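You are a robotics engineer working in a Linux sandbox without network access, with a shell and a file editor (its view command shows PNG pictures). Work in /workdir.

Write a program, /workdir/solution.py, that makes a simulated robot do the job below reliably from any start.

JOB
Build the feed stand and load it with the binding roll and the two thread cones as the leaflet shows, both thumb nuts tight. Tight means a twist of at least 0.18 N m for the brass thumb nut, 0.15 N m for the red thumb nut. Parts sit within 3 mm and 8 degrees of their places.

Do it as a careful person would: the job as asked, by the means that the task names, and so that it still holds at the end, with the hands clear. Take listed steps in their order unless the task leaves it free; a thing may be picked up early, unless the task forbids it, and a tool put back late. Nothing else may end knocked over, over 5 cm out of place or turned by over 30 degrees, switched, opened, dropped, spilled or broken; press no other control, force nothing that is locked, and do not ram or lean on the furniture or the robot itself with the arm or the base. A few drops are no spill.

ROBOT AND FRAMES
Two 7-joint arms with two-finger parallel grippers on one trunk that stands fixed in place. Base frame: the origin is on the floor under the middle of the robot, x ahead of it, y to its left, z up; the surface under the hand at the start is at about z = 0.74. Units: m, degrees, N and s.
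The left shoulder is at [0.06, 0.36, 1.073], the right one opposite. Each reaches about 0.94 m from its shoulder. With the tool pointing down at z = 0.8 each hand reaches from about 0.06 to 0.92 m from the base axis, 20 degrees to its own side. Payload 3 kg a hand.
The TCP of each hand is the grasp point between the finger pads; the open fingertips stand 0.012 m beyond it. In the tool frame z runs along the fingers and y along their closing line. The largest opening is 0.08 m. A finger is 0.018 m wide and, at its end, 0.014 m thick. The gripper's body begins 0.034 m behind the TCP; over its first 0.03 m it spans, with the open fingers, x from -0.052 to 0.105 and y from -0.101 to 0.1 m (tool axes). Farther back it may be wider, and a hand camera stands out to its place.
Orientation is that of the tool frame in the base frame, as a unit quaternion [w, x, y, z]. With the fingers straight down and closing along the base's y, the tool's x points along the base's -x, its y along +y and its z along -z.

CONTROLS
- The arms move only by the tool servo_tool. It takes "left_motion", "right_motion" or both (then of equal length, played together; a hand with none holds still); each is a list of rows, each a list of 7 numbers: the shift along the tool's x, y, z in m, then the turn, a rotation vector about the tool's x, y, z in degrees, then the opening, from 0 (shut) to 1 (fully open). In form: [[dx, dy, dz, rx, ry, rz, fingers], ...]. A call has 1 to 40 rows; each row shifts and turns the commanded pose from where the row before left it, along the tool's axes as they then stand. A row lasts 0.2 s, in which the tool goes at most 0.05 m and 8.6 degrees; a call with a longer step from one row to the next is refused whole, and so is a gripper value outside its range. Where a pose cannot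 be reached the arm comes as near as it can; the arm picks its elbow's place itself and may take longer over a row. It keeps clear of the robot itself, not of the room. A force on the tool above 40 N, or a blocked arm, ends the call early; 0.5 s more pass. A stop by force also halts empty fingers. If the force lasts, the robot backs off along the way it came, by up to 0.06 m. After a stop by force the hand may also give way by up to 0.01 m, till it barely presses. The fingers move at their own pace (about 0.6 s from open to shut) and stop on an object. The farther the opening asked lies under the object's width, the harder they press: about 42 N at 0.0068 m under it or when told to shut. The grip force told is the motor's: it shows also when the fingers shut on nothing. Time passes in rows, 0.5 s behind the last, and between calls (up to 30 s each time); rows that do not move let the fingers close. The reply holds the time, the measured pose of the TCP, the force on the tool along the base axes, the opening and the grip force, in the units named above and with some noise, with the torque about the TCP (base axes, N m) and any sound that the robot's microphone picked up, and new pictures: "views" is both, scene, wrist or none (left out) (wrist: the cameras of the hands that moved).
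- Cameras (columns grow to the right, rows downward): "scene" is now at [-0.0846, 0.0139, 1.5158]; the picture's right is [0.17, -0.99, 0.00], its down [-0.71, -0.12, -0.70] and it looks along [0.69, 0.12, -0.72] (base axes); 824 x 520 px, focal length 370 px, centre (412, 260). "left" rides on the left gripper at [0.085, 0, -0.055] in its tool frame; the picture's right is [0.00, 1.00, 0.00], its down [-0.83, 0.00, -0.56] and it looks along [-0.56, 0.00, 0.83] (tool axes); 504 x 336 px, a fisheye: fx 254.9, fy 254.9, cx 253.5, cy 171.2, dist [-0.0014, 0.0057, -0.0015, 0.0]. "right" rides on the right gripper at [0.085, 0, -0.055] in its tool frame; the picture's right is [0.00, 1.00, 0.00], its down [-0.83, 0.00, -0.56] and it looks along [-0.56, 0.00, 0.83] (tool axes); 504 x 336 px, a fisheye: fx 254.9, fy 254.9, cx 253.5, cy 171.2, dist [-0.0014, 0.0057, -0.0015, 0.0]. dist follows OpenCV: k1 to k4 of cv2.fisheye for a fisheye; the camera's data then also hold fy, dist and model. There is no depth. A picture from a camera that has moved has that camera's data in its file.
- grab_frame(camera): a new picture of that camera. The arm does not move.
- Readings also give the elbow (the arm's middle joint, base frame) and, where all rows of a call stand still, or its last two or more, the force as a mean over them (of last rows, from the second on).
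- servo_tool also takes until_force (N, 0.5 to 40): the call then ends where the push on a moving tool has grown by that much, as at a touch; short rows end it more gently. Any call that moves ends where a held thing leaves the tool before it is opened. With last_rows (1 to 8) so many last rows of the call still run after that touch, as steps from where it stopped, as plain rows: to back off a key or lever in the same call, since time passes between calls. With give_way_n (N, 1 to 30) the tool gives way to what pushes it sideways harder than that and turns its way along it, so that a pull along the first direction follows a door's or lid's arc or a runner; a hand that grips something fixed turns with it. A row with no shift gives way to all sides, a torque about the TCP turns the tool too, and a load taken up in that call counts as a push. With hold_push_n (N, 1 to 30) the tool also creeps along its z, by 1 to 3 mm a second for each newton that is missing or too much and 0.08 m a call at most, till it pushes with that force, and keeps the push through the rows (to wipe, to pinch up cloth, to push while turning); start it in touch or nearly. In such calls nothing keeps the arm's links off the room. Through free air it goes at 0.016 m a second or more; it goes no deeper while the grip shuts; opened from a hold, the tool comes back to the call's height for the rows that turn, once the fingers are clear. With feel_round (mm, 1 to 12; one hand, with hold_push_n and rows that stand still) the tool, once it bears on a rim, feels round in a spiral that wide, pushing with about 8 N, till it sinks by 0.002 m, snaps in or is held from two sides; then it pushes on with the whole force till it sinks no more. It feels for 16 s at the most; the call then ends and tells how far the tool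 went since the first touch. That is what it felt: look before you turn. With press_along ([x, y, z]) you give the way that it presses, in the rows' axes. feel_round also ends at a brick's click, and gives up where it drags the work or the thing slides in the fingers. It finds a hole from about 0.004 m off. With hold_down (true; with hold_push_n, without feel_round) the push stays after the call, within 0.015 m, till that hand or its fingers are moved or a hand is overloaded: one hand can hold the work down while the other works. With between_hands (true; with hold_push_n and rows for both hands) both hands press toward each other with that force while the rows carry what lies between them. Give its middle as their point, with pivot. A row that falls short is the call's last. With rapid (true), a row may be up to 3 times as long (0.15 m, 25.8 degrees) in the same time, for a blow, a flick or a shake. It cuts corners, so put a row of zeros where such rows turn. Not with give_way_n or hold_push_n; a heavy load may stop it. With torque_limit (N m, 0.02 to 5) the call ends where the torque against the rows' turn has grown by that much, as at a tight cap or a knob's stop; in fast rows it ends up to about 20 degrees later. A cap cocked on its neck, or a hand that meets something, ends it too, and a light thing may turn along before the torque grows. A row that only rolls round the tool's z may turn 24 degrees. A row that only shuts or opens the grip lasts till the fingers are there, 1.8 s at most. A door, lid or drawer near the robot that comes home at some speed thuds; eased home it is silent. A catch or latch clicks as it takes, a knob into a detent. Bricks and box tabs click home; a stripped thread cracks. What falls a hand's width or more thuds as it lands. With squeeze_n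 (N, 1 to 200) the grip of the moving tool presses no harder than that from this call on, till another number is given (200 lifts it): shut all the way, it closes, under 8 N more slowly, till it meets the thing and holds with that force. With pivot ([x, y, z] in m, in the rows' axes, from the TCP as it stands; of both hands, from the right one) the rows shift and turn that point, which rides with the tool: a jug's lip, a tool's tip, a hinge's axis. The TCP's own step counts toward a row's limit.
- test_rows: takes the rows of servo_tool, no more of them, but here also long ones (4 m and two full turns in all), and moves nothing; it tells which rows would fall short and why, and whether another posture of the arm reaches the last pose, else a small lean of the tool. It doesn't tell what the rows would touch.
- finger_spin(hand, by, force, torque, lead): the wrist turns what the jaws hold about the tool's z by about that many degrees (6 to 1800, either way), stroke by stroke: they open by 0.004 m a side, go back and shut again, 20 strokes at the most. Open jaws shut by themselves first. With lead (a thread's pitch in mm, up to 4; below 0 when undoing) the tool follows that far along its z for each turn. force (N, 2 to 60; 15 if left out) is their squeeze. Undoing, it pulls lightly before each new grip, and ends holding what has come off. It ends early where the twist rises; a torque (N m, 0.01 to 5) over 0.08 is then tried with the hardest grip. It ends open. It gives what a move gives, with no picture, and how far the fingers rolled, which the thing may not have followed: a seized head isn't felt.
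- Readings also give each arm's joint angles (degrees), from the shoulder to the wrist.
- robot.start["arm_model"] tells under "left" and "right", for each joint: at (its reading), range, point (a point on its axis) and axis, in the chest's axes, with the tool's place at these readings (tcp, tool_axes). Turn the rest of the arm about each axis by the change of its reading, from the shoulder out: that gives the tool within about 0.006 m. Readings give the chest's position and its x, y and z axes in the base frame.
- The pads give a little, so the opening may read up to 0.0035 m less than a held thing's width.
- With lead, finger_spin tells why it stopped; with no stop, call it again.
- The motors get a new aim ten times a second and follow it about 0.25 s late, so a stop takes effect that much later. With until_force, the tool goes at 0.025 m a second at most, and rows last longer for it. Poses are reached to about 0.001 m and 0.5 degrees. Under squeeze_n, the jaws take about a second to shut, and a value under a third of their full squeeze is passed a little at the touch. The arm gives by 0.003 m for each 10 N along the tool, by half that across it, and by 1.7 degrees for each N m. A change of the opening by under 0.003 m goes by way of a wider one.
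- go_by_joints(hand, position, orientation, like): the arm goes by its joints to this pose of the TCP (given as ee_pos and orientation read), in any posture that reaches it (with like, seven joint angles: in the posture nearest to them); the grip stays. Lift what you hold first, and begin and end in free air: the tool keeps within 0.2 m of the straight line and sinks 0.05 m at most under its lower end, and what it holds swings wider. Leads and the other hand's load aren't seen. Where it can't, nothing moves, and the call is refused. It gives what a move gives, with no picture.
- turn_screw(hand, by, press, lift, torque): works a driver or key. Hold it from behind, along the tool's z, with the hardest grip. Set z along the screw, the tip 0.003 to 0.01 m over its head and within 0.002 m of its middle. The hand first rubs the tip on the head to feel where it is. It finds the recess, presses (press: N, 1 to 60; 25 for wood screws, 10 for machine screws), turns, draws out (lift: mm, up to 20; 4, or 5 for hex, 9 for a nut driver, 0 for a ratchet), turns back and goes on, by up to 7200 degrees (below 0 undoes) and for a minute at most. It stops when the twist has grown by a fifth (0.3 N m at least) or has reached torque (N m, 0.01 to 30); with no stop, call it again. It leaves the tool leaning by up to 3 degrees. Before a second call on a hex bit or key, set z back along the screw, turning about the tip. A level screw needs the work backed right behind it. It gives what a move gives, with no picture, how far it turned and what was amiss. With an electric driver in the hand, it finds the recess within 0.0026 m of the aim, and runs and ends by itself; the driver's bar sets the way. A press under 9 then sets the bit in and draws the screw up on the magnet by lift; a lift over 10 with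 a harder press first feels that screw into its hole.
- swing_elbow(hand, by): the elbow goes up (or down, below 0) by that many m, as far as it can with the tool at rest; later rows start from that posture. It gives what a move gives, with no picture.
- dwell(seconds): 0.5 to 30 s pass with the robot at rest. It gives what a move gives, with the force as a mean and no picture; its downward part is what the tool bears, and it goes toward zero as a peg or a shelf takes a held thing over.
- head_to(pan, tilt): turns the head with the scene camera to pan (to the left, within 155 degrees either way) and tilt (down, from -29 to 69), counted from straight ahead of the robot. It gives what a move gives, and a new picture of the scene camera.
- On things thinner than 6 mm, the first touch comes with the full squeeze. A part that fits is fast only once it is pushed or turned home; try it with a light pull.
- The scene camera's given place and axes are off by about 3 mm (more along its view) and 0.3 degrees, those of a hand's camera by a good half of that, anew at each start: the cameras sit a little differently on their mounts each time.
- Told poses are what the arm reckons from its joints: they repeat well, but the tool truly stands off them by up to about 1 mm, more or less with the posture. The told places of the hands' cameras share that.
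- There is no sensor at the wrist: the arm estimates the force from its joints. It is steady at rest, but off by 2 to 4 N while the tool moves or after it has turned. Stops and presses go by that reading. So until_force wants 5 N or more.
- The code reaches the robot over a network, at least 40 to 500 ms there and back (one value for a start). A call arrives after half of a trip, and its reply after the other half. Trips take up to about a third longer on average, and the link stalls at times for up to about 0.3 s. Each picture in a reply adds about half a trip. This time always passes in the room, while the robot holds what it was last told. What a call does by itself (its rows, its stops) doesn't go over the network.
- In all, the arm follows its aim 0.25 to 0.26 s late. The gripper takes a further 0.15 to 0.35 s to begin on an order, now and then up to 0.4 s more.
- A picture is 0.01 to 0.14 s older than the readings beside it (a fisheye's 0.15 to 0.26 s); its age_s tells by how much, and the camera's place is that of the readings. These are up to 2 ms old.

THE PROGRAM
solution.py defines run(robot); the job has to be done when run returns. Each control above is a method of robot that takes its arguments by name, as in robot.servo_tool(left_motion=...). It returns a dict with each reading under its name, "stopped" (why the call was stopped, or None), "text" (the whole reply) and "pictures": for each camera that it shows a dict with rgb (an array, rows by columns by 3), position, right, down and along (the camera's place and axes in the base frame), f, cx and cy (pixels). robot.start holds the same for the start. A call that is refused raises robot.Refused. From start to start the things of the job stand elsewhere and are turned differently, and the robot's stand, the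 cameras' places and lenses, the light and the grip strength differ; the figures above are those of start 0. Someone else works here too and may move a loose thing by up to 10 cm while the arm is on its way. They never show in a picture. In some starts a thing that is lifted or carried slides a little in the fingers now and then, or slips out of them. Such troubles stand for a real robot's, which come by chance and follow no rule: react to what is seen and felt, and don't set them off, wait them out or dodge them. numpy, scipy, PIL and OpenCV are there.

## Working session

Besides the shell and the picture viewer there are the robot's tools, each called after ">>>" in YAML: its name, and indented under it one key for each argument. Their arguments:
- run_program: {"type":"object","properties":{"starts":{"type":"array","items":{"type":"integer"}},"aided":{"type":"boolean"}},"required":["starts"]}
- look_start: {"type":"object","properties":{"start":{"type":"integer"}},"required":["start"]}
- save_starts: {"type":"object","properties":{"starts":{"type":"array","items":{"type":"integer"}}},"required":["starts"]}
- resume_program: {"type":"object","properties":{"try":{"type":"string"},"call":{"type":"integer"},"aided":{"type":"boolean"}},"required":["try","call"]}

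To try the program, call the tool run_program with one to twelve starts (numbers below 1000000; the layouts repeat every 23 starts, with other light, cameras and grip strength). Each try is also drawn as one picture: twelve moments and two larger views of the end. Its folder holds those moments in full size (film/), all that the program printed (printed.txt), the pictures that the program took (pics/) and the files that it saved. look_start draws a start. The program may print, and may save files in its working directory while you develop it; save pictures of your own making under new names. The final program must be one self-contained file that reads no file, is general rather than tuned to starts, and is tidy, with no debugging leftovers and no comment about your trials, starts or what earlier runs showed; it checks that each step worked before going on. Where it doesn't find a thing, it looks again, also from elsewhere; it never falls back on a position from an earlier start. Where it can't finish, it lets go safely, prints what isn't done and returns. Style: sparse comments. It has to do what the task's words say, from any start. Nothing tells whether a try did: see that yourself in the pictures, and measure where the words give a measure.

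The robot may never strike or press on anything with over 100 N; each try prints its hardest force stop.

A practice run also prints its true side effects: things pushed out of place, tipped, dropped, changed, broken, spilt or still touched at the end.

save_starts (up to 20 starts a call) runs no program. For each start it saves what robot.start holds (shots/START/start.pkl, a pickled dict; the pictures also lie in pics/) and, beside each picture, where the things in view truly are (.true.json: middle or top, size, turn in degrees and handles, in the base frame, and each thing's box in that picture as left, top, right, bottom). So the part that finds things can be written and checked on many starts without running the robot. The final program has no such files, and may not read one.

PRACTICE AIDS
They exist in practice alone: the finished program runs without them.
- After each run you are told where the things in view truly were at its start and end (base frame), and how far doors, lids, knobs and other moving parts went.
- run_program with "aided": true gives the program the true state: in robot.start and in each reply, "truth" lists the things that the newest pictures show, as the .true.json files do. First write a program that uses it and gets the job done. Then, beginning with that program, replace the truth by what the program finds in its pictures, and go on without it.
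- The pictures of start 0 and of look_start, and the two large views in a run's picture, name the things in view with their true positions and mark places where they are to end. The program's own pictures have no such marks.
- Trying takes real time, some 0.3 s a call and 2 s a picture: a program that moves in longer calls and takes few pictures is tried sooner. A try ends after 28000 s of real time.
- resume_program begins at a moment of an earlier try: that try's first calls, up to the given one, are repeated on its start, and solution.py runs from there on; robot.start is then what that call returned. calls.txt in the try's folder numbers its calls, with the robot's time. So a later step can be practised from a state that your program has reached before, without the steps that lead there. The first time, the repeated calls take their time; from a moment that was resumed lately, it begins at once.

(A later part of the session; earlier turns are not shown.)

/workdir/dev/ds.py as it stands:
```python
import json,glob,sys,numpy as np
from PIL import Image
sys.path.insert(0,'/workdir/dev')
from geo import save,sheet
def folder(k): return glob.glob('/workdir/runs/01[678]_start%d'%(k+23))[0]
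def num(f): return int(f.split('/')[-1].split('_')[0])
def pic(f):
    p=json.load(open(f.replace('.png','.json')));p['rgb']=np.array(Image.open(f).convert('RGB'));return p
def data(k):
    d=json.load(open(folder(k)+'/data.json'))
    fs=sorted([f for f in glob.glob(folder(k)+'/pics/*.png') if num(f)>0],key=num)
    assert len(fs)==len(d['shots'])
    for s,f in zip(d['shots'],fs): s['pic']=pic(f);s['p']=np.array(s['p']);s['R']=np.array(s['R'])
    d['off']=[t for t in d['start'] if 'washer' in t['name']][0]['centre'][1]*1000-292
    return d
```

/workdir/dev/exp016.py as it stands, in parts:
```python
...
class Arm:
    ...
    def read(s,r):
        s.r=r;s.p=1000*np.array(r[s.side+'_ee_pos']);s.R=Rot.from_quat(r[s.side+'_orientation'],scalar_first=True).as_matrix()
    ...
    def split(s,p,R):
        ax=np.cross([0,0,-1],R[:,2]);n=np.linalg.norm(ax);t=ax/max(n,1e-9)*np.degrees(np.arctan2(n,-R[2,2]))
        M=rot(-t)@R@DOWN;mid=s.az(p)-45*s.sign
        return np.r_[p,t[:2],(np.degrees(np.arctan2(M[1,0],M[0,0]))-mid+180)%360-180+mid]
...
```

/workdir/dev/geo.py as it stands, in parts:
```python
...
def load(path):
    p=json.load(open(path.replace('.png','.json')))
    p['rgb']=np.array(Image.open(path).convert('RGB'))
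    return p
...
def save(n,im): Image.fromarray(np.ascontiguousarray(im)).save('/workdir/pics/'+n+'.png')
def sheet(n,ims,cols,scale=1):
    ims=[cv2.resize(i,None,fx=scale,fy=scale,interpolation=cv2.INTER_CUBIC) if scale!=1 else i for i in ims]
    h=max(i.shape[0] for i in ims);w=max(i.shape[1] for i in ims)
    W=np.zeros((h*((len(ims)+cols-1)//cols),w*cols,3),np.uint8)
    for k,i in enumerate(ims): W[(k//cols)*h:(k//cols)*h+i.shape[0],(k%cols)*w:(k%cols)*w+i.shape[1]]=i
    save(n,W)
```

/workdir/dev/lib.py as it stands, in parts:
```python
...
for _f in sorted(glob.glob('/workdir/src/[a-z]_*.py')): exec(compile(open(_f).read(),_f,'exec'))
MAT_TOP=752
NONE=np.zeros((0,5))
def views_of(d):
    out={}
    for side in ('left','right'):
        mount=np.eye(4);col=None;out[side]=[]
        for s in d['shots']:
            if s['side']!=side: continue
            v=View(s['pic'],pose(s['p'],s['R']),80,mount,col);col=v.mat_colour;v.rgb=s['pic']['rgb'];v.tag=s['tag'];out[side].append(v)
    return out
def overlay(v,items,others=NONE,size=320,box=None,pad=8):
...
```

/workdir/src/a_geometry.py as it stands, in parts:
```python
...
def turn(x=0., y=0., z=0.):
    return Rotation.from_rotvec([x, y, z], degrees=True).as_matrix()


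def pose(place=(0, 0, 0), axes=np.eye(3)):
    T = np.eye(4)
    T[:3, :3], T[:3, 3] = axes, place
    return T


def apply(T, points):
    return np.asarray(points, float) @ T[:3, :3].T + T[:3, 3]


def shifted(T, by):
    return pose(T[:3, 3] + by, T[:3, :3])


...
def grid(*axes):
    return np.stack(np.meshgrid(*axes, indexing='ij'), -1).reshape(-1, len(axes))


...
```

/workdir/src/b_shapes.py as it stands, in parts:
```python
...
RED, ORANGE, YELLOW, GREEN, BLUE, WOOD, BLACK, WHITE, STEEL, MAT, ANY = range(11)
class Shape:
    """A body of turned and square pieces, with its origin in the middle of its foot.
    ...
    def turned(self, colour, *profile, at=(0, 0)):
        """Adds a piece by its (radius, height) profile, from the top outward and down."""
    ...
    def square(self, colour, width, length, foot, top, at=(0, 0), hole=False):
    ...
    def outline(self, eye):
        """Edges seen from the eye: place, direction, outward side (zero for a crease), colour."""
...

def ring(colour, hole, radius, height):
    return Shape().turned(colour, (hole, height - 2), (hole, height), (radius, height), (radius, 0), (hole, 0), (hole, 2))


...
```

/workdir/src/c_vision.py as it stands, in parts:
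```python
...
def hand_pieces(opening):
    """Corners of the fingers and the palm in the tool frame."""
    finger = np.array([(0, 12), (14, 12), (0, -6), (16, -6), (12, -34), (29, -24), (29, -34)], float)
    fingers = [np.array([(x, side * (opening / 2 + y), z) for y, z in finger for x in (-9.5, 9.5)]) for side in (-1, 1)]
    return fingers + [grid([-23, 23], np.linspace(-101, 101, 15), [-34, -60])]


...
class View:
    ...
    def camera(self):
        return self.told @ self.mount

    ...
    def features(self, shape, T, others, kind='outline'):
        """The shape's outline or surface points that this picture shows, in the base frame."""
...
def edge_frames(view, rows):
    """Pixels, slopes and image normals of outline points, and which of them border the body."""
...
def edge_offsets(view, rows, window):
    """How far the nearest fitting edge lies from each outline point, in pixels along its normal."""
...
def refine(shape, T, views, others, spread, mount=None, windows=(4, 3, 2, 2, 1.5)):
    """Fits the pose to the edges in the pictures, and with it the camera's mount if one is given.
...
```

View /workdir/pics/a.png

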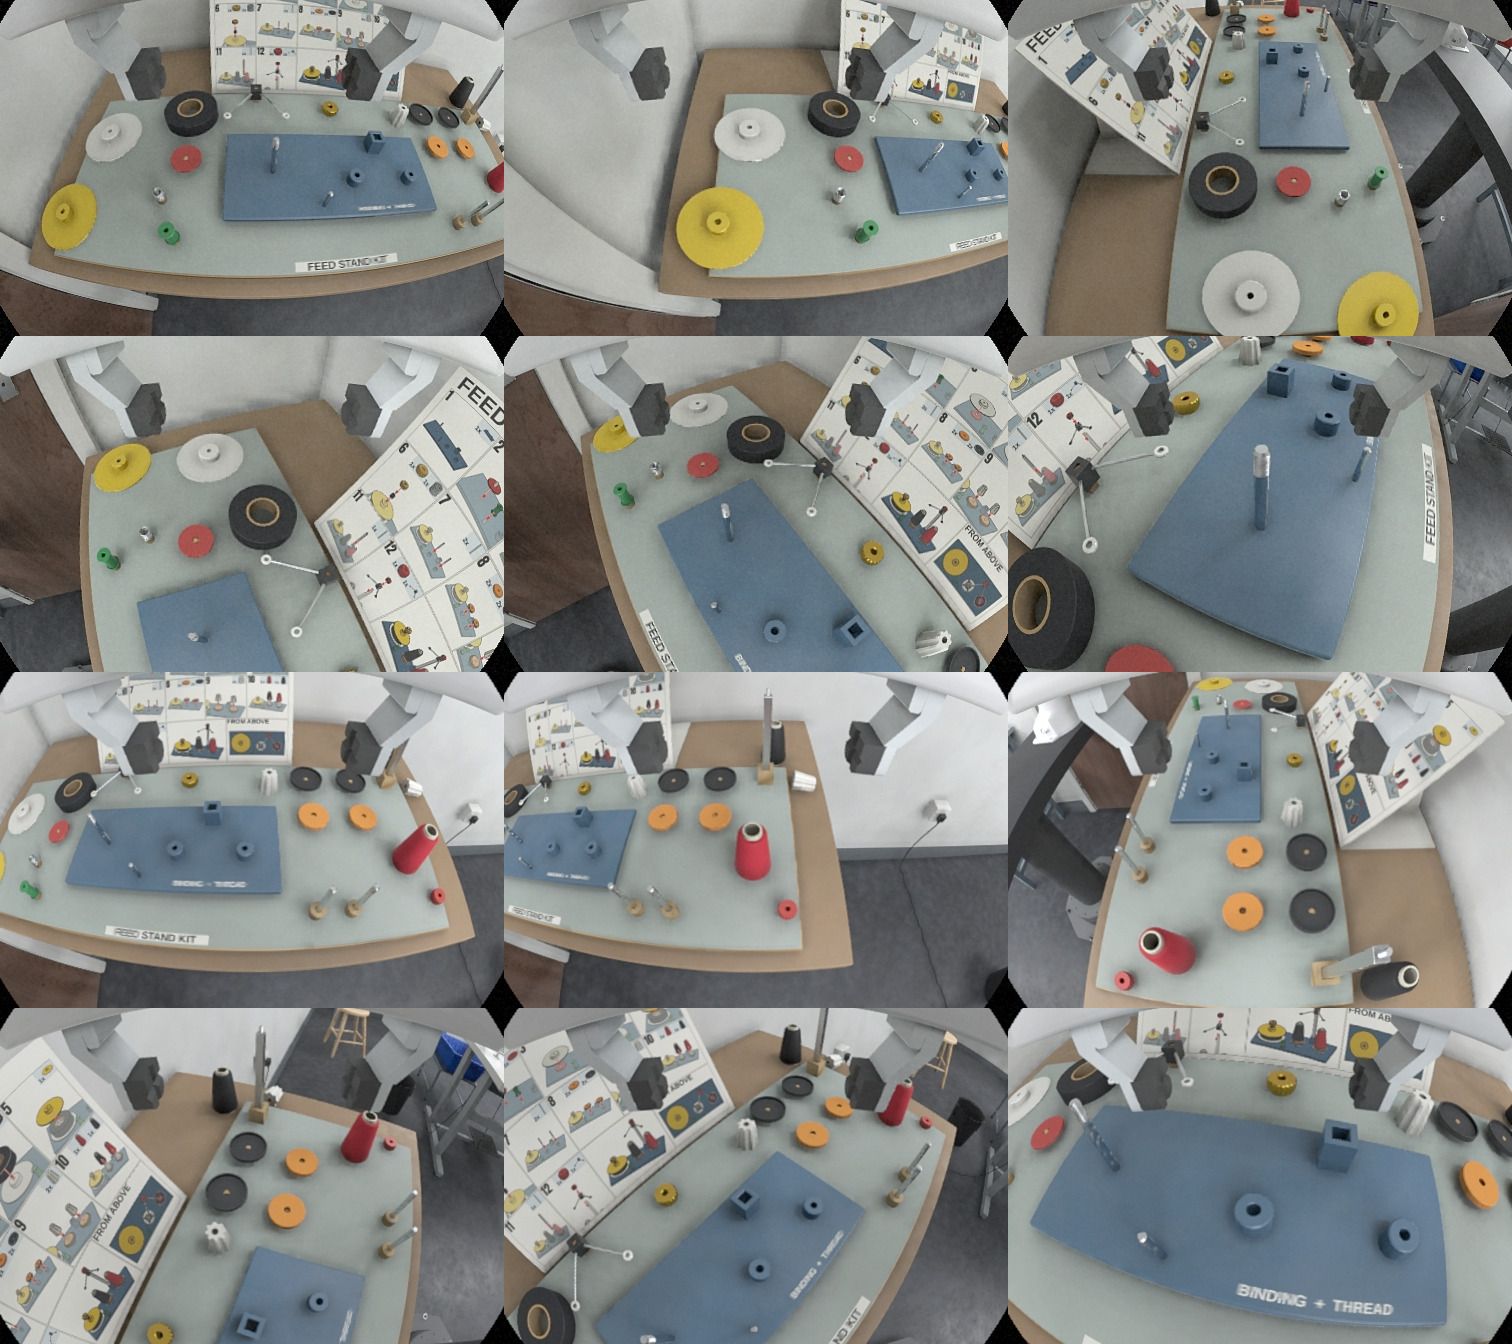

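```bash
cd /workdir/dev; cat > t2.py <<'E'
import json,glob
from ds import folder
for k in range(23):
    d=json.load(open(folder(k)+'/data.json'))
    off=[t for t in d['start'] if 'washer' in t['name']][0]['centre'][1]*1000-292
    s='%2d %+3d '%(k,round(off))
    for n,a in (('white','W'),('yellow','Y'),('binding','roll'),('holder','H'),('black','K'),('red thread','R')):
        for t in d['start']:
            if n in t['name']:
                c=[round(1000*x) for x in t['centre']]
                if a=='roll' and c[0]==820: continue
                s+=' %s(%d,%d%s%s)'%(a,c[0],c[1]-off,'*' if t['foot_top_z'][0]<0.748 else '',' t%d'%t['tilt'] if t['tilt'] else '')
    print(s)
E
python t2.py
```

```text
 0  +0  W(780,450) Y(615,489) H(838,-410* t96) H(819,-99) K(921,-357*) R(665,-316)
 1  +0  W(790,485) Y(638,502* t12) H(555,27) H(648,-335) K(777,-366) R(655,-420*)
 2 -50  W(841,506* t11) Y(650,438) H(597,-334) H(597,-405*) K(563,-100) R(697,-421*)
 3 +50  W(837,458) Y(657,462) H(908,-191*) H(688,-361) K(837,-407*) R(760,-338)
 4 +50  W(800,422) Y(630,472) H(928,-195*) H(563,-259) K(661,-409*) R(761,-409*)
 5  +0  W(804,483) Y(601,445) roll(875,341) H(567,-264) H(644,-158) K(698,-357) R(790,-368)
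 6 -50  W(753,479) Y(590,413) H(829,45) H(861,-416*) K(630,-377) R(675,-189)
 7  +0  W(805,449) Y(593,453) H(933,-265*) H(776,-334) K(912,-200*) R(697,-421*)
 8  +0  W(887,474* t12) Y(726,473) H(839,-29) H(802,-338) K(594,-262) R(750,-416*)
 9  +0  W(812,510* t10) Y(583,487) H(548,-13) H(822,-96) K(648,-379) R(770,-368)
10 -50  W(832,511* t10) Y(609,441) H(755,-401*) H(583,-376) K(674,-375) R(942,-304*)
11  +0  W(842,453) Y(650,486) H(574,22) H(869,-426*) K(681,-406*) R(654,-315)
12  +0  W(876,431) Y(605,484) H(555,-49) H(938,-362*) K(606,-351) R(751,-411*)
13  +0  W(785,475) Y(609,506* t11) H(904,-202* t24) H(819,-418*) K(609,-363) R(793,-334)
14  +0  W(870,487) Y(598,499) H(671,-224) H(561,-250) K(683,-377) R(570,-320)
15  +0  W(786,465) Y(635,447) H(585,-23) H(920,-386* t96) K(568,-372) R(667,-191)
16 +50  W(812,486) Y(623,447) H(629,-376) H(661,-307) K(925,-238*) R(557,-279)
17  +0  W(836,506* t11) Y(653,422) H(677,-266) H(610,-352) K(922,-301*) R(781,-424*)
18  +0  W(862,450) Y(597,475) H(854,-87) H(923,-354* t96) K(826,-419*) R(681,-378)
19 +50  W(857,448) Y(589,438) H(561,-81) H(739,-350) K(862,-422*) R(655,-421*)
20 -50  W(840,494) Y(612,463) H(814,-63) H(927,-322*) K(655,-157) R(894,-422*)
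21  +0  W(827,491) Y(604,439) H(927,-297*) H(556,-46) K(577,-288) R(810,-406*)
22  +0  W(873,480) Y(631,488) H(574,55) H(935,-345*) K(563,-306) R(672,-406*)
```

```bash
cd /workdir/dev; cat > t3.py <<'E'
from lib import *
for run,side in (('009_start6','left'),('009_start1','right')):
    fs=sorted([f for f in glob.glob('/workdir/runs/%s/pics/*.png'%run) if 'scene' not in f and num(f)>0],key=num)
    print([ (num(f),f.split('_')[-1][0]) for f in fs])
ims=[]
for run,ks in (('009_start6',[0,4,8,12,18,22,26]),('009_start1',[0,8,16,24,32,36,40,44])):
    fs=sorted([f for f in glob.glob('/workdir/runs/%s/pics/*.png'%run) if 'scene' not in f and num(f)>0],key=num)
    for k in ks:
        if k>=len(fs): continue
        p=pic(fs[k]);im=(255*(p['rgb']/255.)**0.7).astype(np.uint8)[::-1,::-1]
        im=cv2.resize(im[5:205,152:352],(380,380),interpolation=cv2.INTER_CUBIC);cv2.putText(im,str(num(fs[k])),(5,375),0,0.6,(255,0,255),2);ims.append(im)
sheet('a',ims,4)
E
python t3.py
```

```text
[(6, 'l'), (11, 'l'), (16, 'l'), (20, 'l'), (25, 'l'), (30, 'l'), (35, 'l'), (40, 'l'), (45, 'l'), (50, 'l'), (55, 'l'), (60, 'l'), (65, 'l'), (70, 'l'), (74, 'l'), (79, 'l'), (83, 'l'), (87, 'l'), (92, 'l'), (97, 'l'), (102, 'l'), (107, 'l'), (111, 'l'), (116, 'l'), (121, 'l'), (126, 'l'), (130, 'l'), (135, 'l'), (139, 'l'), (144, 'l'), (147, 'l'), (150, 'l'), (152, 'l')]
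[(6, 'r'), (11, 'r'), (16, 'r'), (21, 'r'), (26, 'r'), (31, 'r'), (35, 'r'), (40, 'r'), (45, 'r'), (50, 'r'), (55, 'r'), (60, 'r'), (65, 'r'), (70, 'r'), (75, 'r'), (79, 'r'), (84, 'r'), (89, 'r'), (94, 'r'), (99, 'r'), (104, 'r'), (108, 'r'), (113, 'r'), (118, 'r'), (122, 'r'), (127, 'r'), (132, 'r'), (137, 'r'), (141, 'r'), (146, 'r'), (150, 'r'), (155, 'r'), (160, 'r'), (164, 'r'), (169, 'r'), (173, 'r'), (178, 'r'), (182, 'r'), (187, 'r'), (191, 'r'), (196, 'r'), (200, 'r'), (205, 'r'), (209, 'r'), (217, 'l'), (221, 'l'), (227, 'l'), (231, 'l')]
```

View /workdir/pics/a.png

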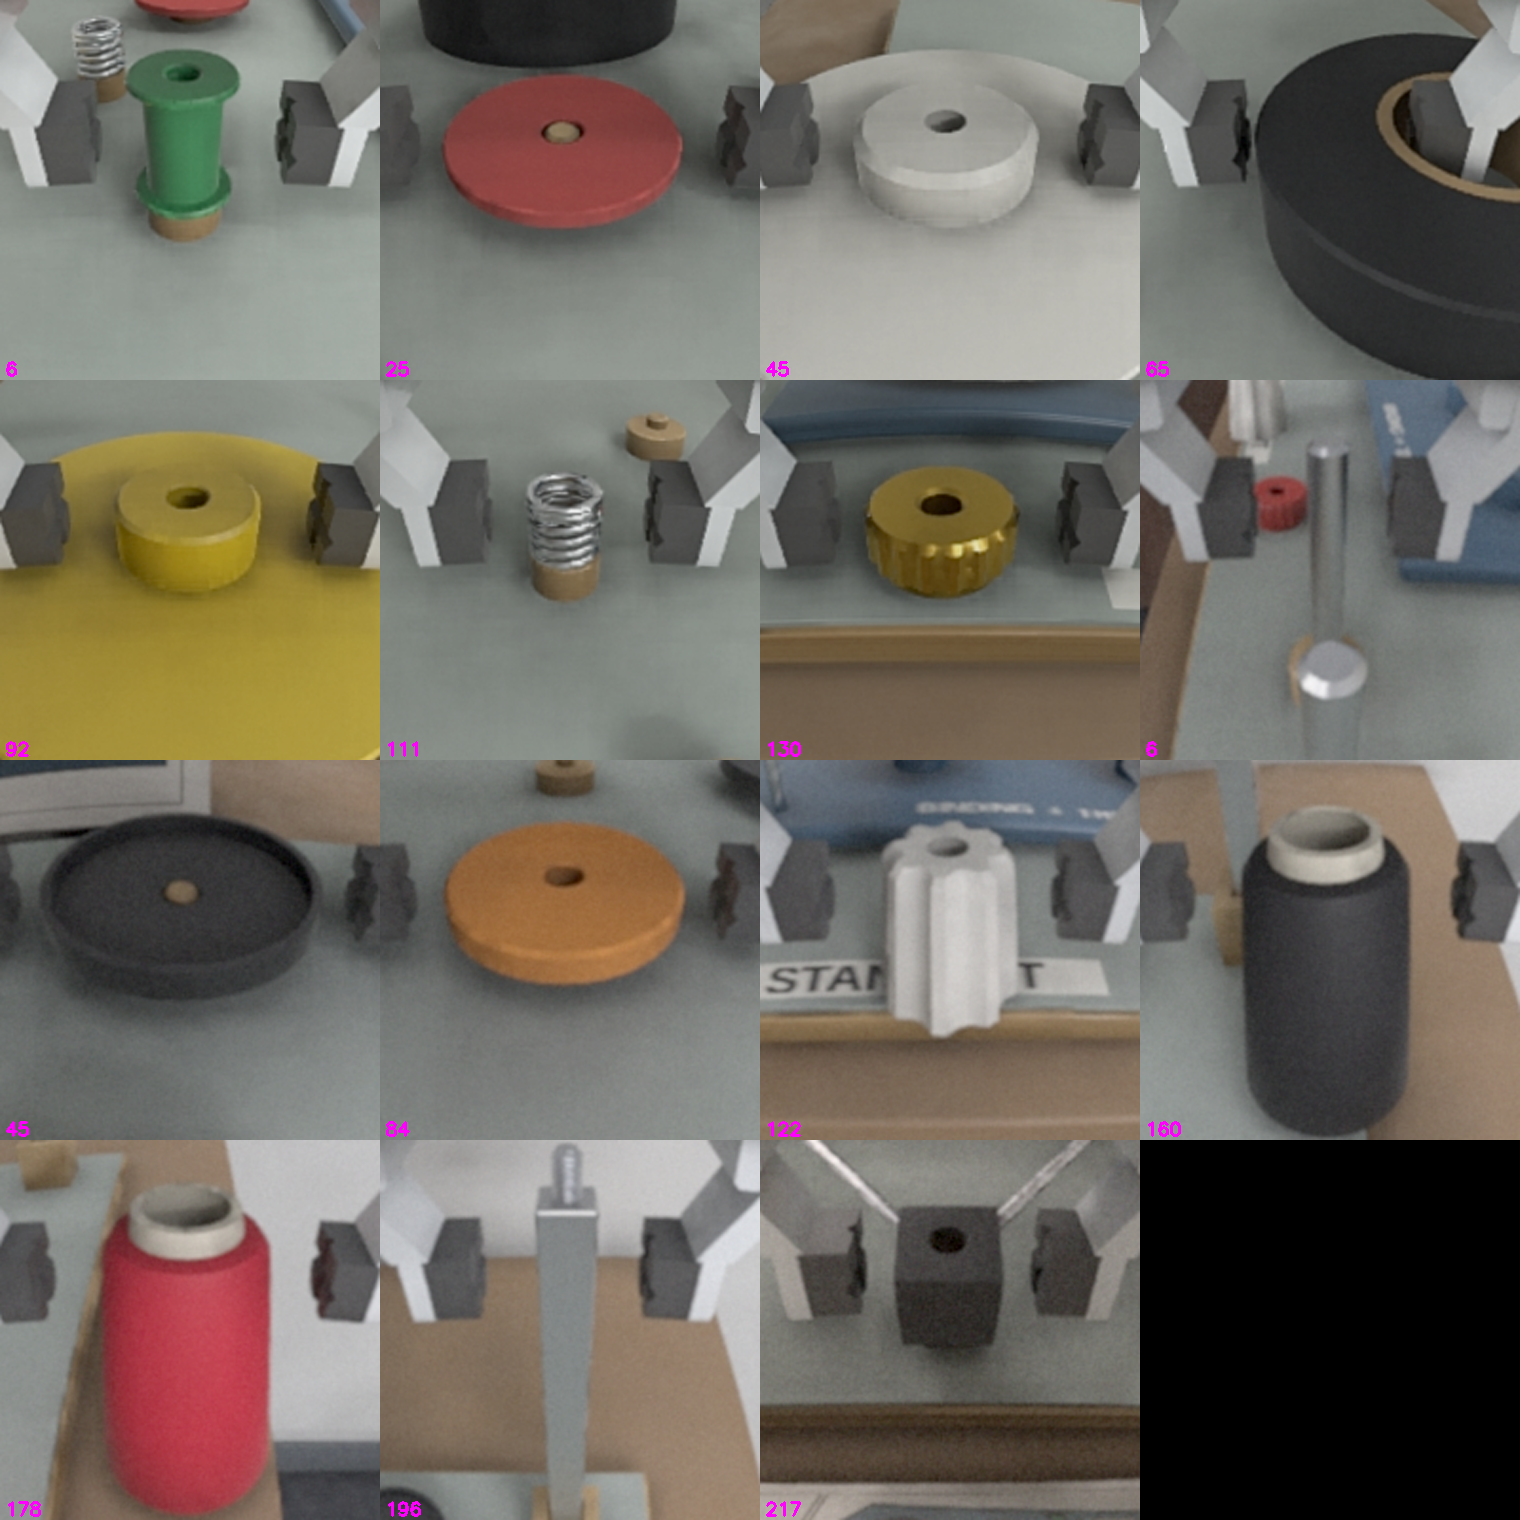

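```bash
cd /workdir; python - <<'E'
s=open('src/b_shapes.py').read()
i=s.index('def ring(colour')
s=s[:i]+'''def ring(colour, hole, radius, height, bevel):
    return Shape().turned(colour, (hole, height - 2), (hole, height), (radius - bevel, height), (radius, height - bevel),
                          (radius, bevel), (radius - bevel, 0), (hole, 0), (hole, 2))


def flange(colour, hub, flat, height):
    return Shape().turned(colour, (4.4, height - 2), (4.4, height), (flat, height), (hub, height - hub + flat), (hub, 3),
                          (60, 3), (60, 0), (4.4, 0))


def cone(colour):
    return (Shape().turned(colour, (12, 84), (14.5, 84), (17.5, 80), (26, 8), (22, 3))
            .turned(ANY, (10, 88), (10, 90), (12, 90), (12.5, 84)).turned(ANY, (22, 3), (22, 0), (19, 0), (19, 2)))


def guide():
    shape = Shape().square(BLACK, 20, 20, 0, 22).turned(BLACK, (3.3, 20), (3.3, 22), (10, 22))
    for side in (-49, 49):
        shape.turned(WHITE, (2.5, 12), (2.5, 14), (6, 14), (6, 11), (2.5, 11), at=(-64, side))
    return shape


def base():
    shape = Shape().square(BLUE, 150, 340, 0, 12)
    shape.turned(STEEL, (0, 86.5), (3.2, 86.5), (4, 85.7), (4, 12), at=SPINDLE)
    shape.turned(STEEL, (0, 47.5), (2.2, 47.5), (3, 46.7), (3, 12), at=ROLLER_PIN)
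    for socket in SOCKETS:
        shape.turned(BLUE, (4.2, 28), (4.2, 30), (12, 30), (12, 12), at=socket)
    return shape.square(BLUE, 24.6, 24.6, 12, 41, at=MAST_SOCKET).square(BLUE, 12.6, 12.6, 12, 41, MAST_SOCKET, hole=True)


TABLE_TOP, MAT_TOP, PEG_TOP = 740, 752, 761
SPINDLE, ROLLER_PIN, SOCKETS, MAST_SOCKET = (0, 100), (-55, 30), [(-18, -22), (-18, -120)], (46.5, -71)

SHAPES = {
    'base': base(),
    'mat': Shape().square(MAT, 336, 878, 0, 12),
    'yellow flange': flange(YELLOW, 15, 14, 17),
    'white flange': flange(WHITE, 19, 17, 15),
    'roll': Shape().turned(BLACK, (23, 25), (46.5, 25), (48, 23.5), (48, 0), (23, 0))
                   .turned(WOOD, (20, 22), (20, 25), (23, 25), (30, 25)),
    'red cone': cone(RED),
    'black cone': cone(BLACK),
    'pad': ring(ORANGE, 4.4, 25.3, 8, 1),
    'washer': ring(RED, 4.4, 25, 4, 0.5),
    'plate': Shape().turned(BLACK, (4.4, 1), (4.4, 3), (28, 3), (28, 8), (30, 8), (30, 0), (4.4, 0)),
    'roller': Shape().turned(GREEN, (3.4, 28), (3.4, 30), (11, 30), (11, 28), (8, 28), (8, 2), (11, 2), (11, 0), (3.4, 0)),
    'holder': Shape().turned(WHITE, (4.4, 38), (4.4, 40), (11.5, 40), (12.8, 37), (16.8, 0), (4.4, 0), (4.4, 2)),
    'brass nut': ring(YELLOW, 4.2, 15.5, 14, 1.5),
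    'red nut': ring(RED, 3.2, 12.5, 12, 1.2),
    'guide': guide(),
    'mast': Shape().square(STEEL, 12, 12, 0, 168).turned(STEEL, (0, 180.5), (3, 180.5), (3, 168)),
    'pin': Shape().turned(STEEL, (0, 84), (3.2, 84), (4, 83.2), (4, 0.8), (3.2, 0), (0, 0)),
    'spring': Shape().turned(STEEL, (0, 16), (8, 16), (8, 0), (0, 0)),
}
'''
open('src/b_shapes.py','w').write(s)
s=open('src/c_vision.py').read()
s=s.replace("return fingers + [grid([-23, 23], np.linspace(-101, 101, 15), [-34, -60])]","return fingers + [grid([-23, 23], [y, y + 17], [-34, -50]) for y in range(-102, 102, 17)]")
open('src/c_vision.py','w').write(s)
s=open('dev/lib.py').read().replace("MAT_TOP=752\n","")
open('dev/lib.py','w').write(s)
E
cd dev; cat > t4.py <<'E'
from lib import *
import time
for k in (0,12,16):
    d=data(k);V=views_of(d)
    for side in V:
        vs=V[side];m=vs[0].mount;T=pose([695+2,60+d['off']-2,752])
        t=time.time()
        T,sh=refine(SHAPES['base'],T,vs,NONE,[5,5,3,.3,.3,2],m,windows=(8,6,4,3,2,2,1.5,1.5))
        print(k,side,T[:3,3].round(2),Rotation.from_matrix(T[:3,:3]).as_rotvec(degrees=True).round(2),round(sh,2),'mount',m[:3,3].round(2),Rotation.from_matrix(m[:3,:3]).as_rotvec(degrees=True).round(2),round(time.time()-t,2))
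        if k==0 and side=='left':
            b=SHAPES['base'];ims=[overlay(vs[9],[(b,T)],size=700),overlay(vs[10],[(b,T)],size=700)]
            for at,z in ((SPINDLE,80),(SOCKETS[0],24),(MAST_SOCKET,30),(ROLLER_PIN,35),((-75,-10),6),((75,60),6),((-70,165),6),((70,165),6)):
                ims.append(overlay(vs[10],[(b,T)],size=350,box=apply(T,np.r_[at,z]+grid(*[[-12,12]]*3))))
            save('a',np.vstack([np.hstack(ims[:2]),np.hstack(ims[2:6]),np.hstack(ims[6:])]))
E
python t4.py
```

```text
0 left [694.73  58.86 750.47] [0.15 0.16 0.13] 0.63 mount [ 1.12 -0.31 -0.91] [-0.01  0.18 -0.04] 0.49
0 right [695.07  59.01 750.51] [ 0.12 -0.17  0.08] 0.62 mount [ 0.98  0.22 -0.62] [-0.14  0.12 -0.17] 0.42
12 left [695.27  58.25 752.69] [ 0.13  0.01 -0.07] 0.55 mount [-0.22 -0.12  0.07] [-0.02 -0.06 -0.05] 0.41
12 right [695.23  59.13 751.95] [-0.01 -0.2   0.02] 0.61 mount [1.2  0.48 0.84] [-0.06 -0.13 -0.07] 0.42
16 left [694.21 110.18 750.04] [0.06 0.23 0.05] 0.62 mount [ 0.4  -0.47 -1.11] [ 0.07  0.01 -0.19] 0.41
16 right [694.31 110.73 752.67] [ 0.02 -0.06  0.02] 0.59 mount [-0.2   0.19  0.46] [ 0.08 -0.04 -0.22] 0.42
```

View /workdir/pics/a.png

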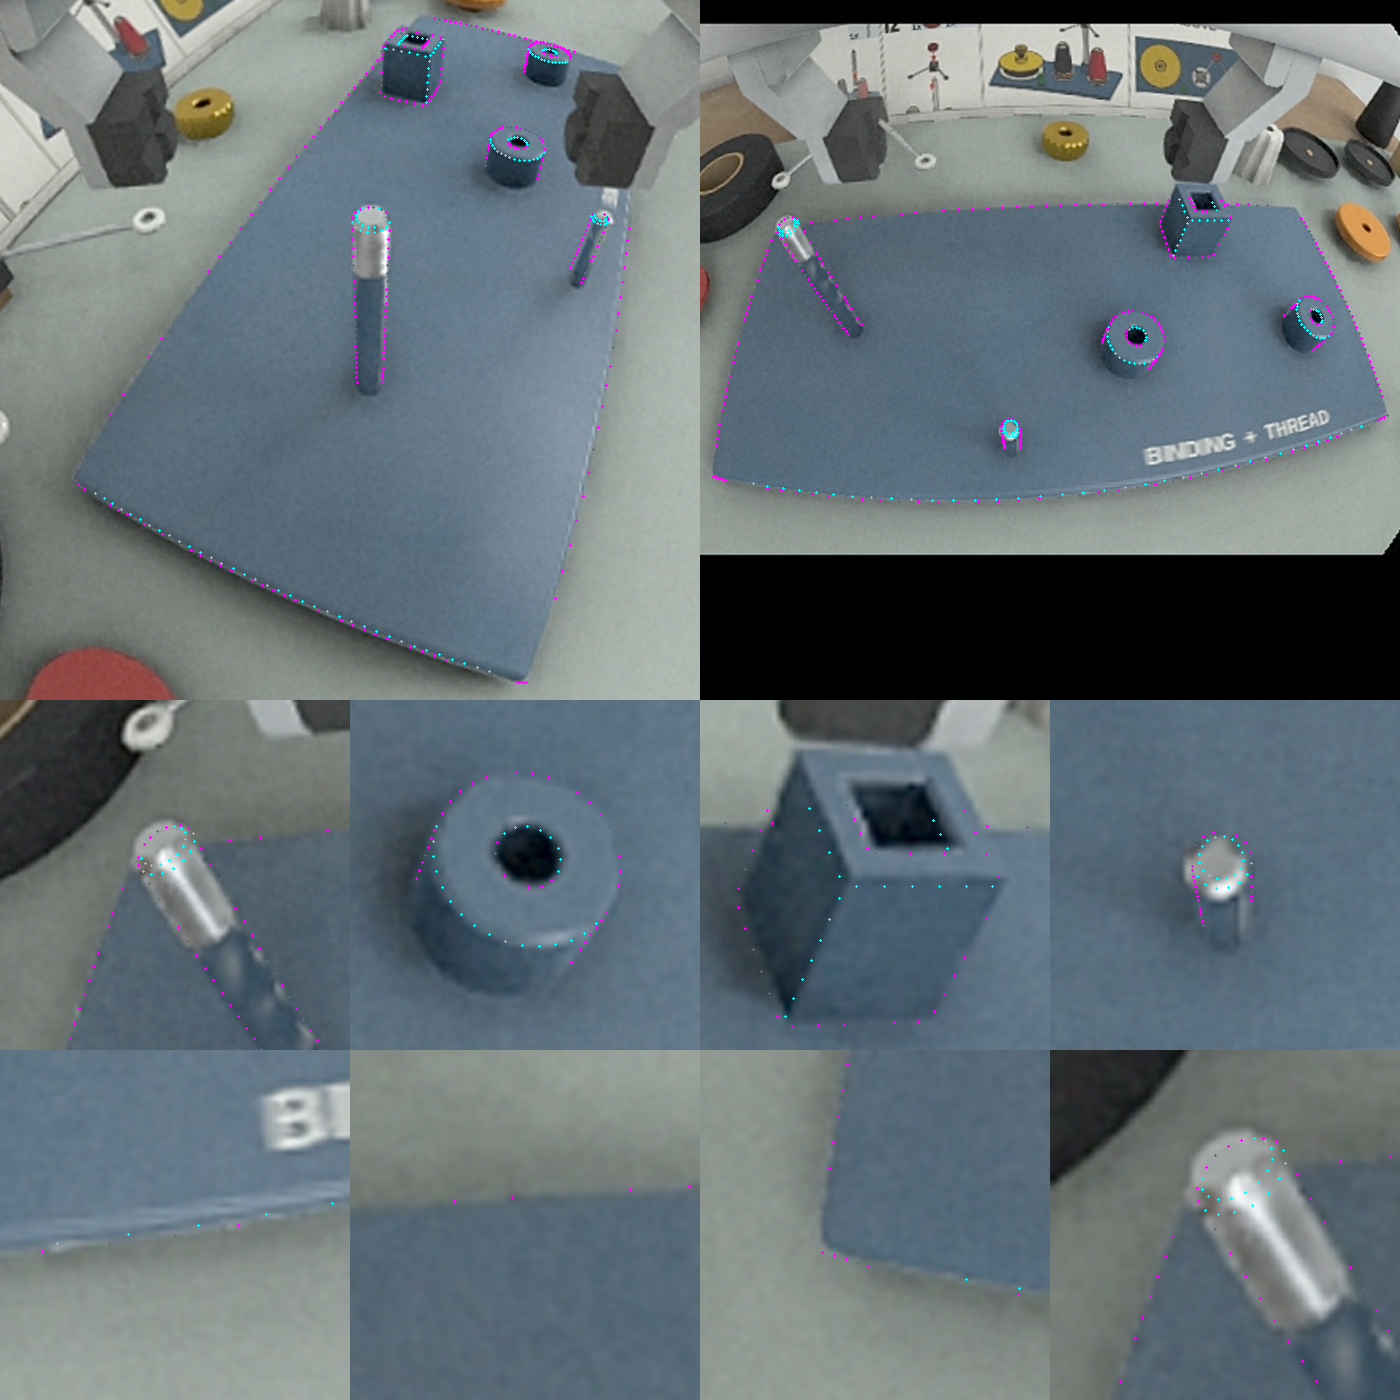

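```bash
cd /workdir/dev; cat > bundle.py <<'E'
from lib import *
from scipy.spatial import cKDTree
import scipy.sparse as sp, scipy.sparse.linalg as spl
def rv(T): return Rotation.from_matrix(T[:3,:3]).as_rotvec(degrees=True)
def bundle(make,dims,groups,sp_pose,sp_mount,sp_view,sp_lens=(1e-3,)*3,windows=(4,3,2,1.5,1.5,1.5),sp_dim=1.0,others=NONE):
    """groups: list of dict(T, views); views share .mount per group"""
    names=list(dims);nd=len(names);d0=np.array([dims[k] for k in names],float)
    spread=[np.full(nd,sp_dim)];pos=nd
    for g in groups:
        g['i']=pos;spread+=[sp_pose,sp_mount,sp_lens];pos+=15
        for v in g['views']: v.i=pos;spread.append(sp_view);pos+=6
    spread=np.maximum(np.concatenate(spread),1e-3);x=np.zeros(pos);P=sp.diags(1/spread**2)
    for w in windows:
        cur=dict(zip(names,d0+x[:nd]));sh=make(**cur);alt=[make(**{**cur,k:cur[k]+0.01}) for k in names]
        J=[];O=[];W=[];tags=[]
        for g in groups:
            T=g['T'];mid=apply(T,UP*sh.height/2)
            for v in g['views']:
                rows,_=v.features(sh,T,g.get('others',others))
                if len(rows)<8: continue
                o,wt,bp=edge_offsets(v,rows,w);ax=v.camera[:3,:3];e=apply(np.linalg.inv(T),v.eye);loc=apply(np.linalg.inv(T),rows[:,:3])
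                jd=np.zeros((len(rows),nd))
                for n,a in enumerate(alt):
                    q=a.outline(e)[:,:3];dd,ii=cKDTree(q).query(loc);jd[:,n]=np.where(dd<0.05,dot((q[ii]-loc)@T[:3,:3].T,bp)*100,0)
                pix,_,nrm,_=edge_frames(v,rows)
                cam=np.c_[-bp@ax,-np.radians(np.cross(rows[:,:3]-v.eye,bp))@ax]
                blocks=[(0,jd),(g['i'],np.c_[bp,np.radians(np.cross(rows[:,:3]-mid,bp)),cam,dot(pix-v.centre,nrm)/255,nrm]),(v.i,cam)]
                r=np.concatenate([np.repeat(np.arange(len(rows)),b.shape[1]) for i,b in blocks]);c=np.concatenate([np.tile(i+np.arange(b.shape[1]),len(rows)) for i,b in blocks])
                J.append(sp.csr_matrix((np.concatenate([b.ravel() for i,b in blocks]),(r,c)),shape=(len(rows),pos)));O.append(o);W.append(wt)
        J=sp.vstack(J).tocsr();O=np.concatenate(O);W=np.concatenate(W);ch=np.zeros(pos)
        for _ in range(5):
            m=O-J@ch;t=W/(1+(m/(0.25*w))**2);A=J.T@sp.diags(t)
            ch=spl.spsolve((A@J+P).tocsc(),A@O-P@x)
        x+=ch
        for g in groups:
            c=ch[g['i']:g['i']+15];mid=apply(g['T'],UP*sh.height/2);g['T']=pose(mid+c[:3],turn(*c[3:6]))@shifted(g['T'],-mid)
            mt=g['views'][0].mount;mt[:]=mt@pose(c[6:9],turn(*c[9:12]));g['x']=x[g['i']:g['i']+15]
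            for v in g['views']:
                v.focal=v.focal*(1+c[12]/255);v.centre=v.centre+c[13:15]
                e=ch[v.i:v.i+6];v.told=v.told@pose(e[:3],turn(*e[3:]));v.x=x[v.i:v.i+6]
    good=W>0.3
    print('  median miss',np.median(abs(m[good])).round(3),'share',np.mean((abs(m)<0.8)&(W>0.1)).round(2),{k:round(float(a),2) for k,a in zip(names,d0+x[:nd])})
    return dict(zip(names,d0+x[:nd]))
E
cat > t5.py <<'E'
from bundle import *
def make(w,l,zs,rs,xs,zp,rp,xp,yp,xa,ya,yb,zk,rk,hk,xm,ym,wm,hm,zm,foot):
    shape = Shape().square(BLUE, w, l, foot, 12)
    shape.turned(STEEL, (0, zs), (rs-.8, zs), (rs, zs-.8), (rs, 12), at=(xs,100))
    shape.turned(STEEL, (0, zp), (rp-.8, zp), (rp, zp-.8), (rp, 12), at=(xp,yp))
    for socket in ((xa,ya),(xa,yb)):
        shape.turned(BLUE, (hk, zk-2), (hk, zk), (rk, zk), (rk, 12), at=socket)
    return shape.square(BLUE, wm, wm, 12, zm, at=(xm,ym)).square(BLUE, hm, hm, 12, zm, (xm,ym), hole=True)
dims=dict(w=149.5,l=339.5,zs=86.5,rs=4,xs=0,zp=47.5,rp=3,xp=-55,yp=30,xa=-18,ya=-22,yb=-120,zk=30,rk=12,hk=4.2,xm=46.5,ym=-71,wm=24.6,hm=12.6,zm=41,foot=0.5)
for label,spv,spl_ in (('rigid',[0]*6,[0]*3),('lens',[0]*6,[2,2,2]),('views',[1,1,1,.2,.2,.2],[0]*3)):
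    G=[]
    for k in (0,3,6,12,16):
        d=data(k);V=views_of(d)
        for side in V: G.append(dict(T=pose([695,60+d['off'],752]),views=V[side][4:]))
    print(label);r=bundle(make,dims,G,[3,3,3,.3,.3,1],[2,2,2,.4,.4,.4],spv,spl_)
    for g in G[:6]: print('   ',g['x'].round(2))
    if label=='views':
        for g in G[:3]:
            for v in g['views']: print(v.x.round(2))
            print()
E
time python t5.py; cat ../runs/016_start23/pics/$(ls ../runs/016_start23/pics | sed -n 11p)
```

```text
rigid
  median miss 0.331 share 0.72 {'w': 148.85, 'l': 339.14, 'zs': 86.83, 'rs': 4.13, 'xs': 0.04, 'zp': 48.92, 'rp': 3.04, 'xp': -56.13, 'yp': 29.64, 'xa': -18.36, 'ya': -22.48, 'yb': -120.64, 'zk': 30.56, 'rk': 11.67, 'hk': 3.62, 'xm': 45.88, 'ym': -71.32, 'wm': 23.92, 'hm': 12.43, 'zm': 42.99, 'foot': -0.77}
    [ 0.   -0.6  -1.06 -0.02 -0.02  0.26  1.03 -0.34 -0.92 -0.08  0.21 -0.2
  0.    0.    0.  ]
    [ 0.48 -0.74 -1.45  0.03 -0.14 -0.12  0.96  0.53  0.14 -0.11  0.06  0.04
  0.    0.   -0.  ]
    [-0.44  0.24 -2.04  0.04 -0.04  0.23 -1.06 -0.51 -2.55  0.02 -0.   -0.21
 -0.    0.    0.  ]
    [ 0.05 -1.15 -1.29 -0.09 -0.06 -0.28  0.82  2.79  1.43 -0.02 -0.45  0.4
  0.    0.   -0.  ]
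    [-0.58 -0.93  1.37 -0.14  0.07  0.11  1.07  0.2   1.31 -0.09 -0.03 -0.23
  0.    0.   -0.  ]
    [-0.34 -0.33 -1.84  0.   -0.05 -0.22  1.84 -1.15 -1.9  -0.11 -0.21  0.29
  0.    0.    0.  ]
lens
  median miss 0.327 share 0.72 {'w': 148.89, 'l': 339.14, 'zs': 86.97, 'rs': 4.12, 'xs': 0.01, 'zp': 48.95, 'rp': 3.03, 'xp': -56.22, 'yp': 29.69, 'xa': -18.39, 'ya': -22.48, 'yb': -120.71, 'zk': 30.56, 'rk': 11.68, 'hk': 3.64, 'xm': 45.91, 'ym': -71.37, 'wm': 23.93, 'hm': 12.42, 'zm': 43.0, 'foot': -1.19}
    [-0.01 -0.6  -1.21 -0.01 -0.02  0.25  1.06 -0.39 -1.08 -0.13  0.2  -0.18
  0.25  0.01  0.23]
    [ 0.52 -0.73 -1.92  0.01 -0.12 -0.14  1.04  0.16 -0.45 -0.    0.04  0.06
  0.98  0.02 -0.62]
    [-0.41  0.21 -2.22  0.06 -0.03  0.24 -1.07 -0.39 -2.52 -0.22  0.08 -0.22
  0.01  0.34  1.25]
    [ 0.09 -1.14 -1.89 -0.11 -0.05 -0.31  1.    2.33  0.77  0.1  -0.19  0.43
  1.21  1.36 -0.72]
    [-0.59 -0.9   1.08 -0.14  0.06  0.09  1.13 -0.17  0.84  0.12  0.02 -0.21
  0.74  0.3  -1.14]
    [-0.32 -0.31 -2.56 -0.05 -0.05 -0.24  1.93 -1.54 -2.6  -0.21 -0.17  0.31
  1.28  0.28  0.41]
views
  median miss 0.262 share 0.74 {'w': 149.34, 'l': 340.01, 'zs': 87.42, 'rs': 4.09, 'xs': -0.07, 'zp': 49.02, 'rp': 3.02, 'xp': -56.24, 'yp': 29.84, 'xa': -18.4, 'ya': -22.49, 'yb': -120.87, 'zk': 30.63, 'rk': 11.71, 'hk': 3.64, 'xm': 45.99, 'ym': -71.4, 'wm': 24.02, 'hm': 12.52, 'zm': 43.28, 'foot': -0.71}
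    [-0.18 -0.62 -1.43 -0.03 -0.03  0.07  1.42 -0.56 -1.16 -0.11  0.08 -0.03
 -0.    0.    0.  ]
    [ 0.37 -0.72 -1.54  0.08 -0.07 -0.02  0.79  0.56 -0.45 -0.11  0.12 -0.03
 -0.    0.   -0.  ]
    [-0.47  0.17 -3.01  0.01  0.06  0.04 -0.45 -0.78 -2.17  0.05 -0.15 -0.05
 -0.    0.    0.  ]
    [-0.34 -1.15 -1.64 -0.05 -0.01  0.21 -0.13  2.66  0.92  0.   -0.12 -0.01
  0.    0.   -0.  ]
    [-0.64 -0.95  1.17 -0.08  0.03 -0.02  1.22  0.15  0.74 -0.1  -0.08 -0.12
 -0.    0.   -0.  ]
    [-0.56 -0.23 -2.64 -0.05  0.05  0.15  1.03 -0.78 -1.94  0.05  0.03 -0.01
  0.    0.    0.  ]
[ 0.15  0.15 -0.72 -0.02  0.03  0.  ]
[ 0.06  0.05 -0.02 -0.02 -0.03 -0.04]
[ 0.29 -0.09  0.37 -0.   -0.08  0.07]
[ 0.11 -0.13 -0.13 -0.01 -0.02  0.06]
[-0.04 -0.22  0.3  -0.05 -0.03  0.01]
[-0.06  0.04  0.05  0.03  0.08  0.02]
[-0.15  0.06 -0.12  0.04  0.07 -0.12]

[ 0.11  0.11 -0.38 -0.02  0.05  0.  ]
[-0.15 -0.09  0.17 -0.02  0.03  0.04]
[-0.02  0.19  0.13  0.01  0.   -0.02]
[-0.2   0.36 -0.16  0.02  0.09 -0.02]
[ 0.15  0.02  0.1  -0.07 -0.05 -0.07]
[ 0.15 -0.36 -0.17  0.03 -0.07  0.04]
[ 0.17 -0.08  0.2   0.03 -0.02  0.02]

[ 0.19  0.01 -0.24 -0.03  0.04 -0.01]
[ 0.05  0.24 -0.28  0.   -0.09 -0.02]
[ 0.16 -0.1  -0.12  0.04 -0.09  0.08]
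[ 0.22 -0.   -0.19 -0.03 -0.05  0.13]
[-0.18 -0.17 -0.03 -0.04  0.03 -0.14]
[-0.04 -0.18  0.24  0.02  0.08  0.03]
[-0.52  0.    0.07  0.04  0.04 -0.09]

{"position": [0.7692, 0.4733, 1.0756], "right": [1.0, -0.0017, -0.003], "down": [0.0002, -0.8294, 0.5586], "along": [-0.0034, -0.5586, -0.8294], "f": 254.9, "cx": 253.5, "cy": 171.2, "fy": 254.9, "dist": [-0.0014, 0.0057, -0.0015, 0.0], "model": "fisheye", "age_s": 0.205}
real	1m23.834s
user	1m22.673s
sys	0m1.284s
```

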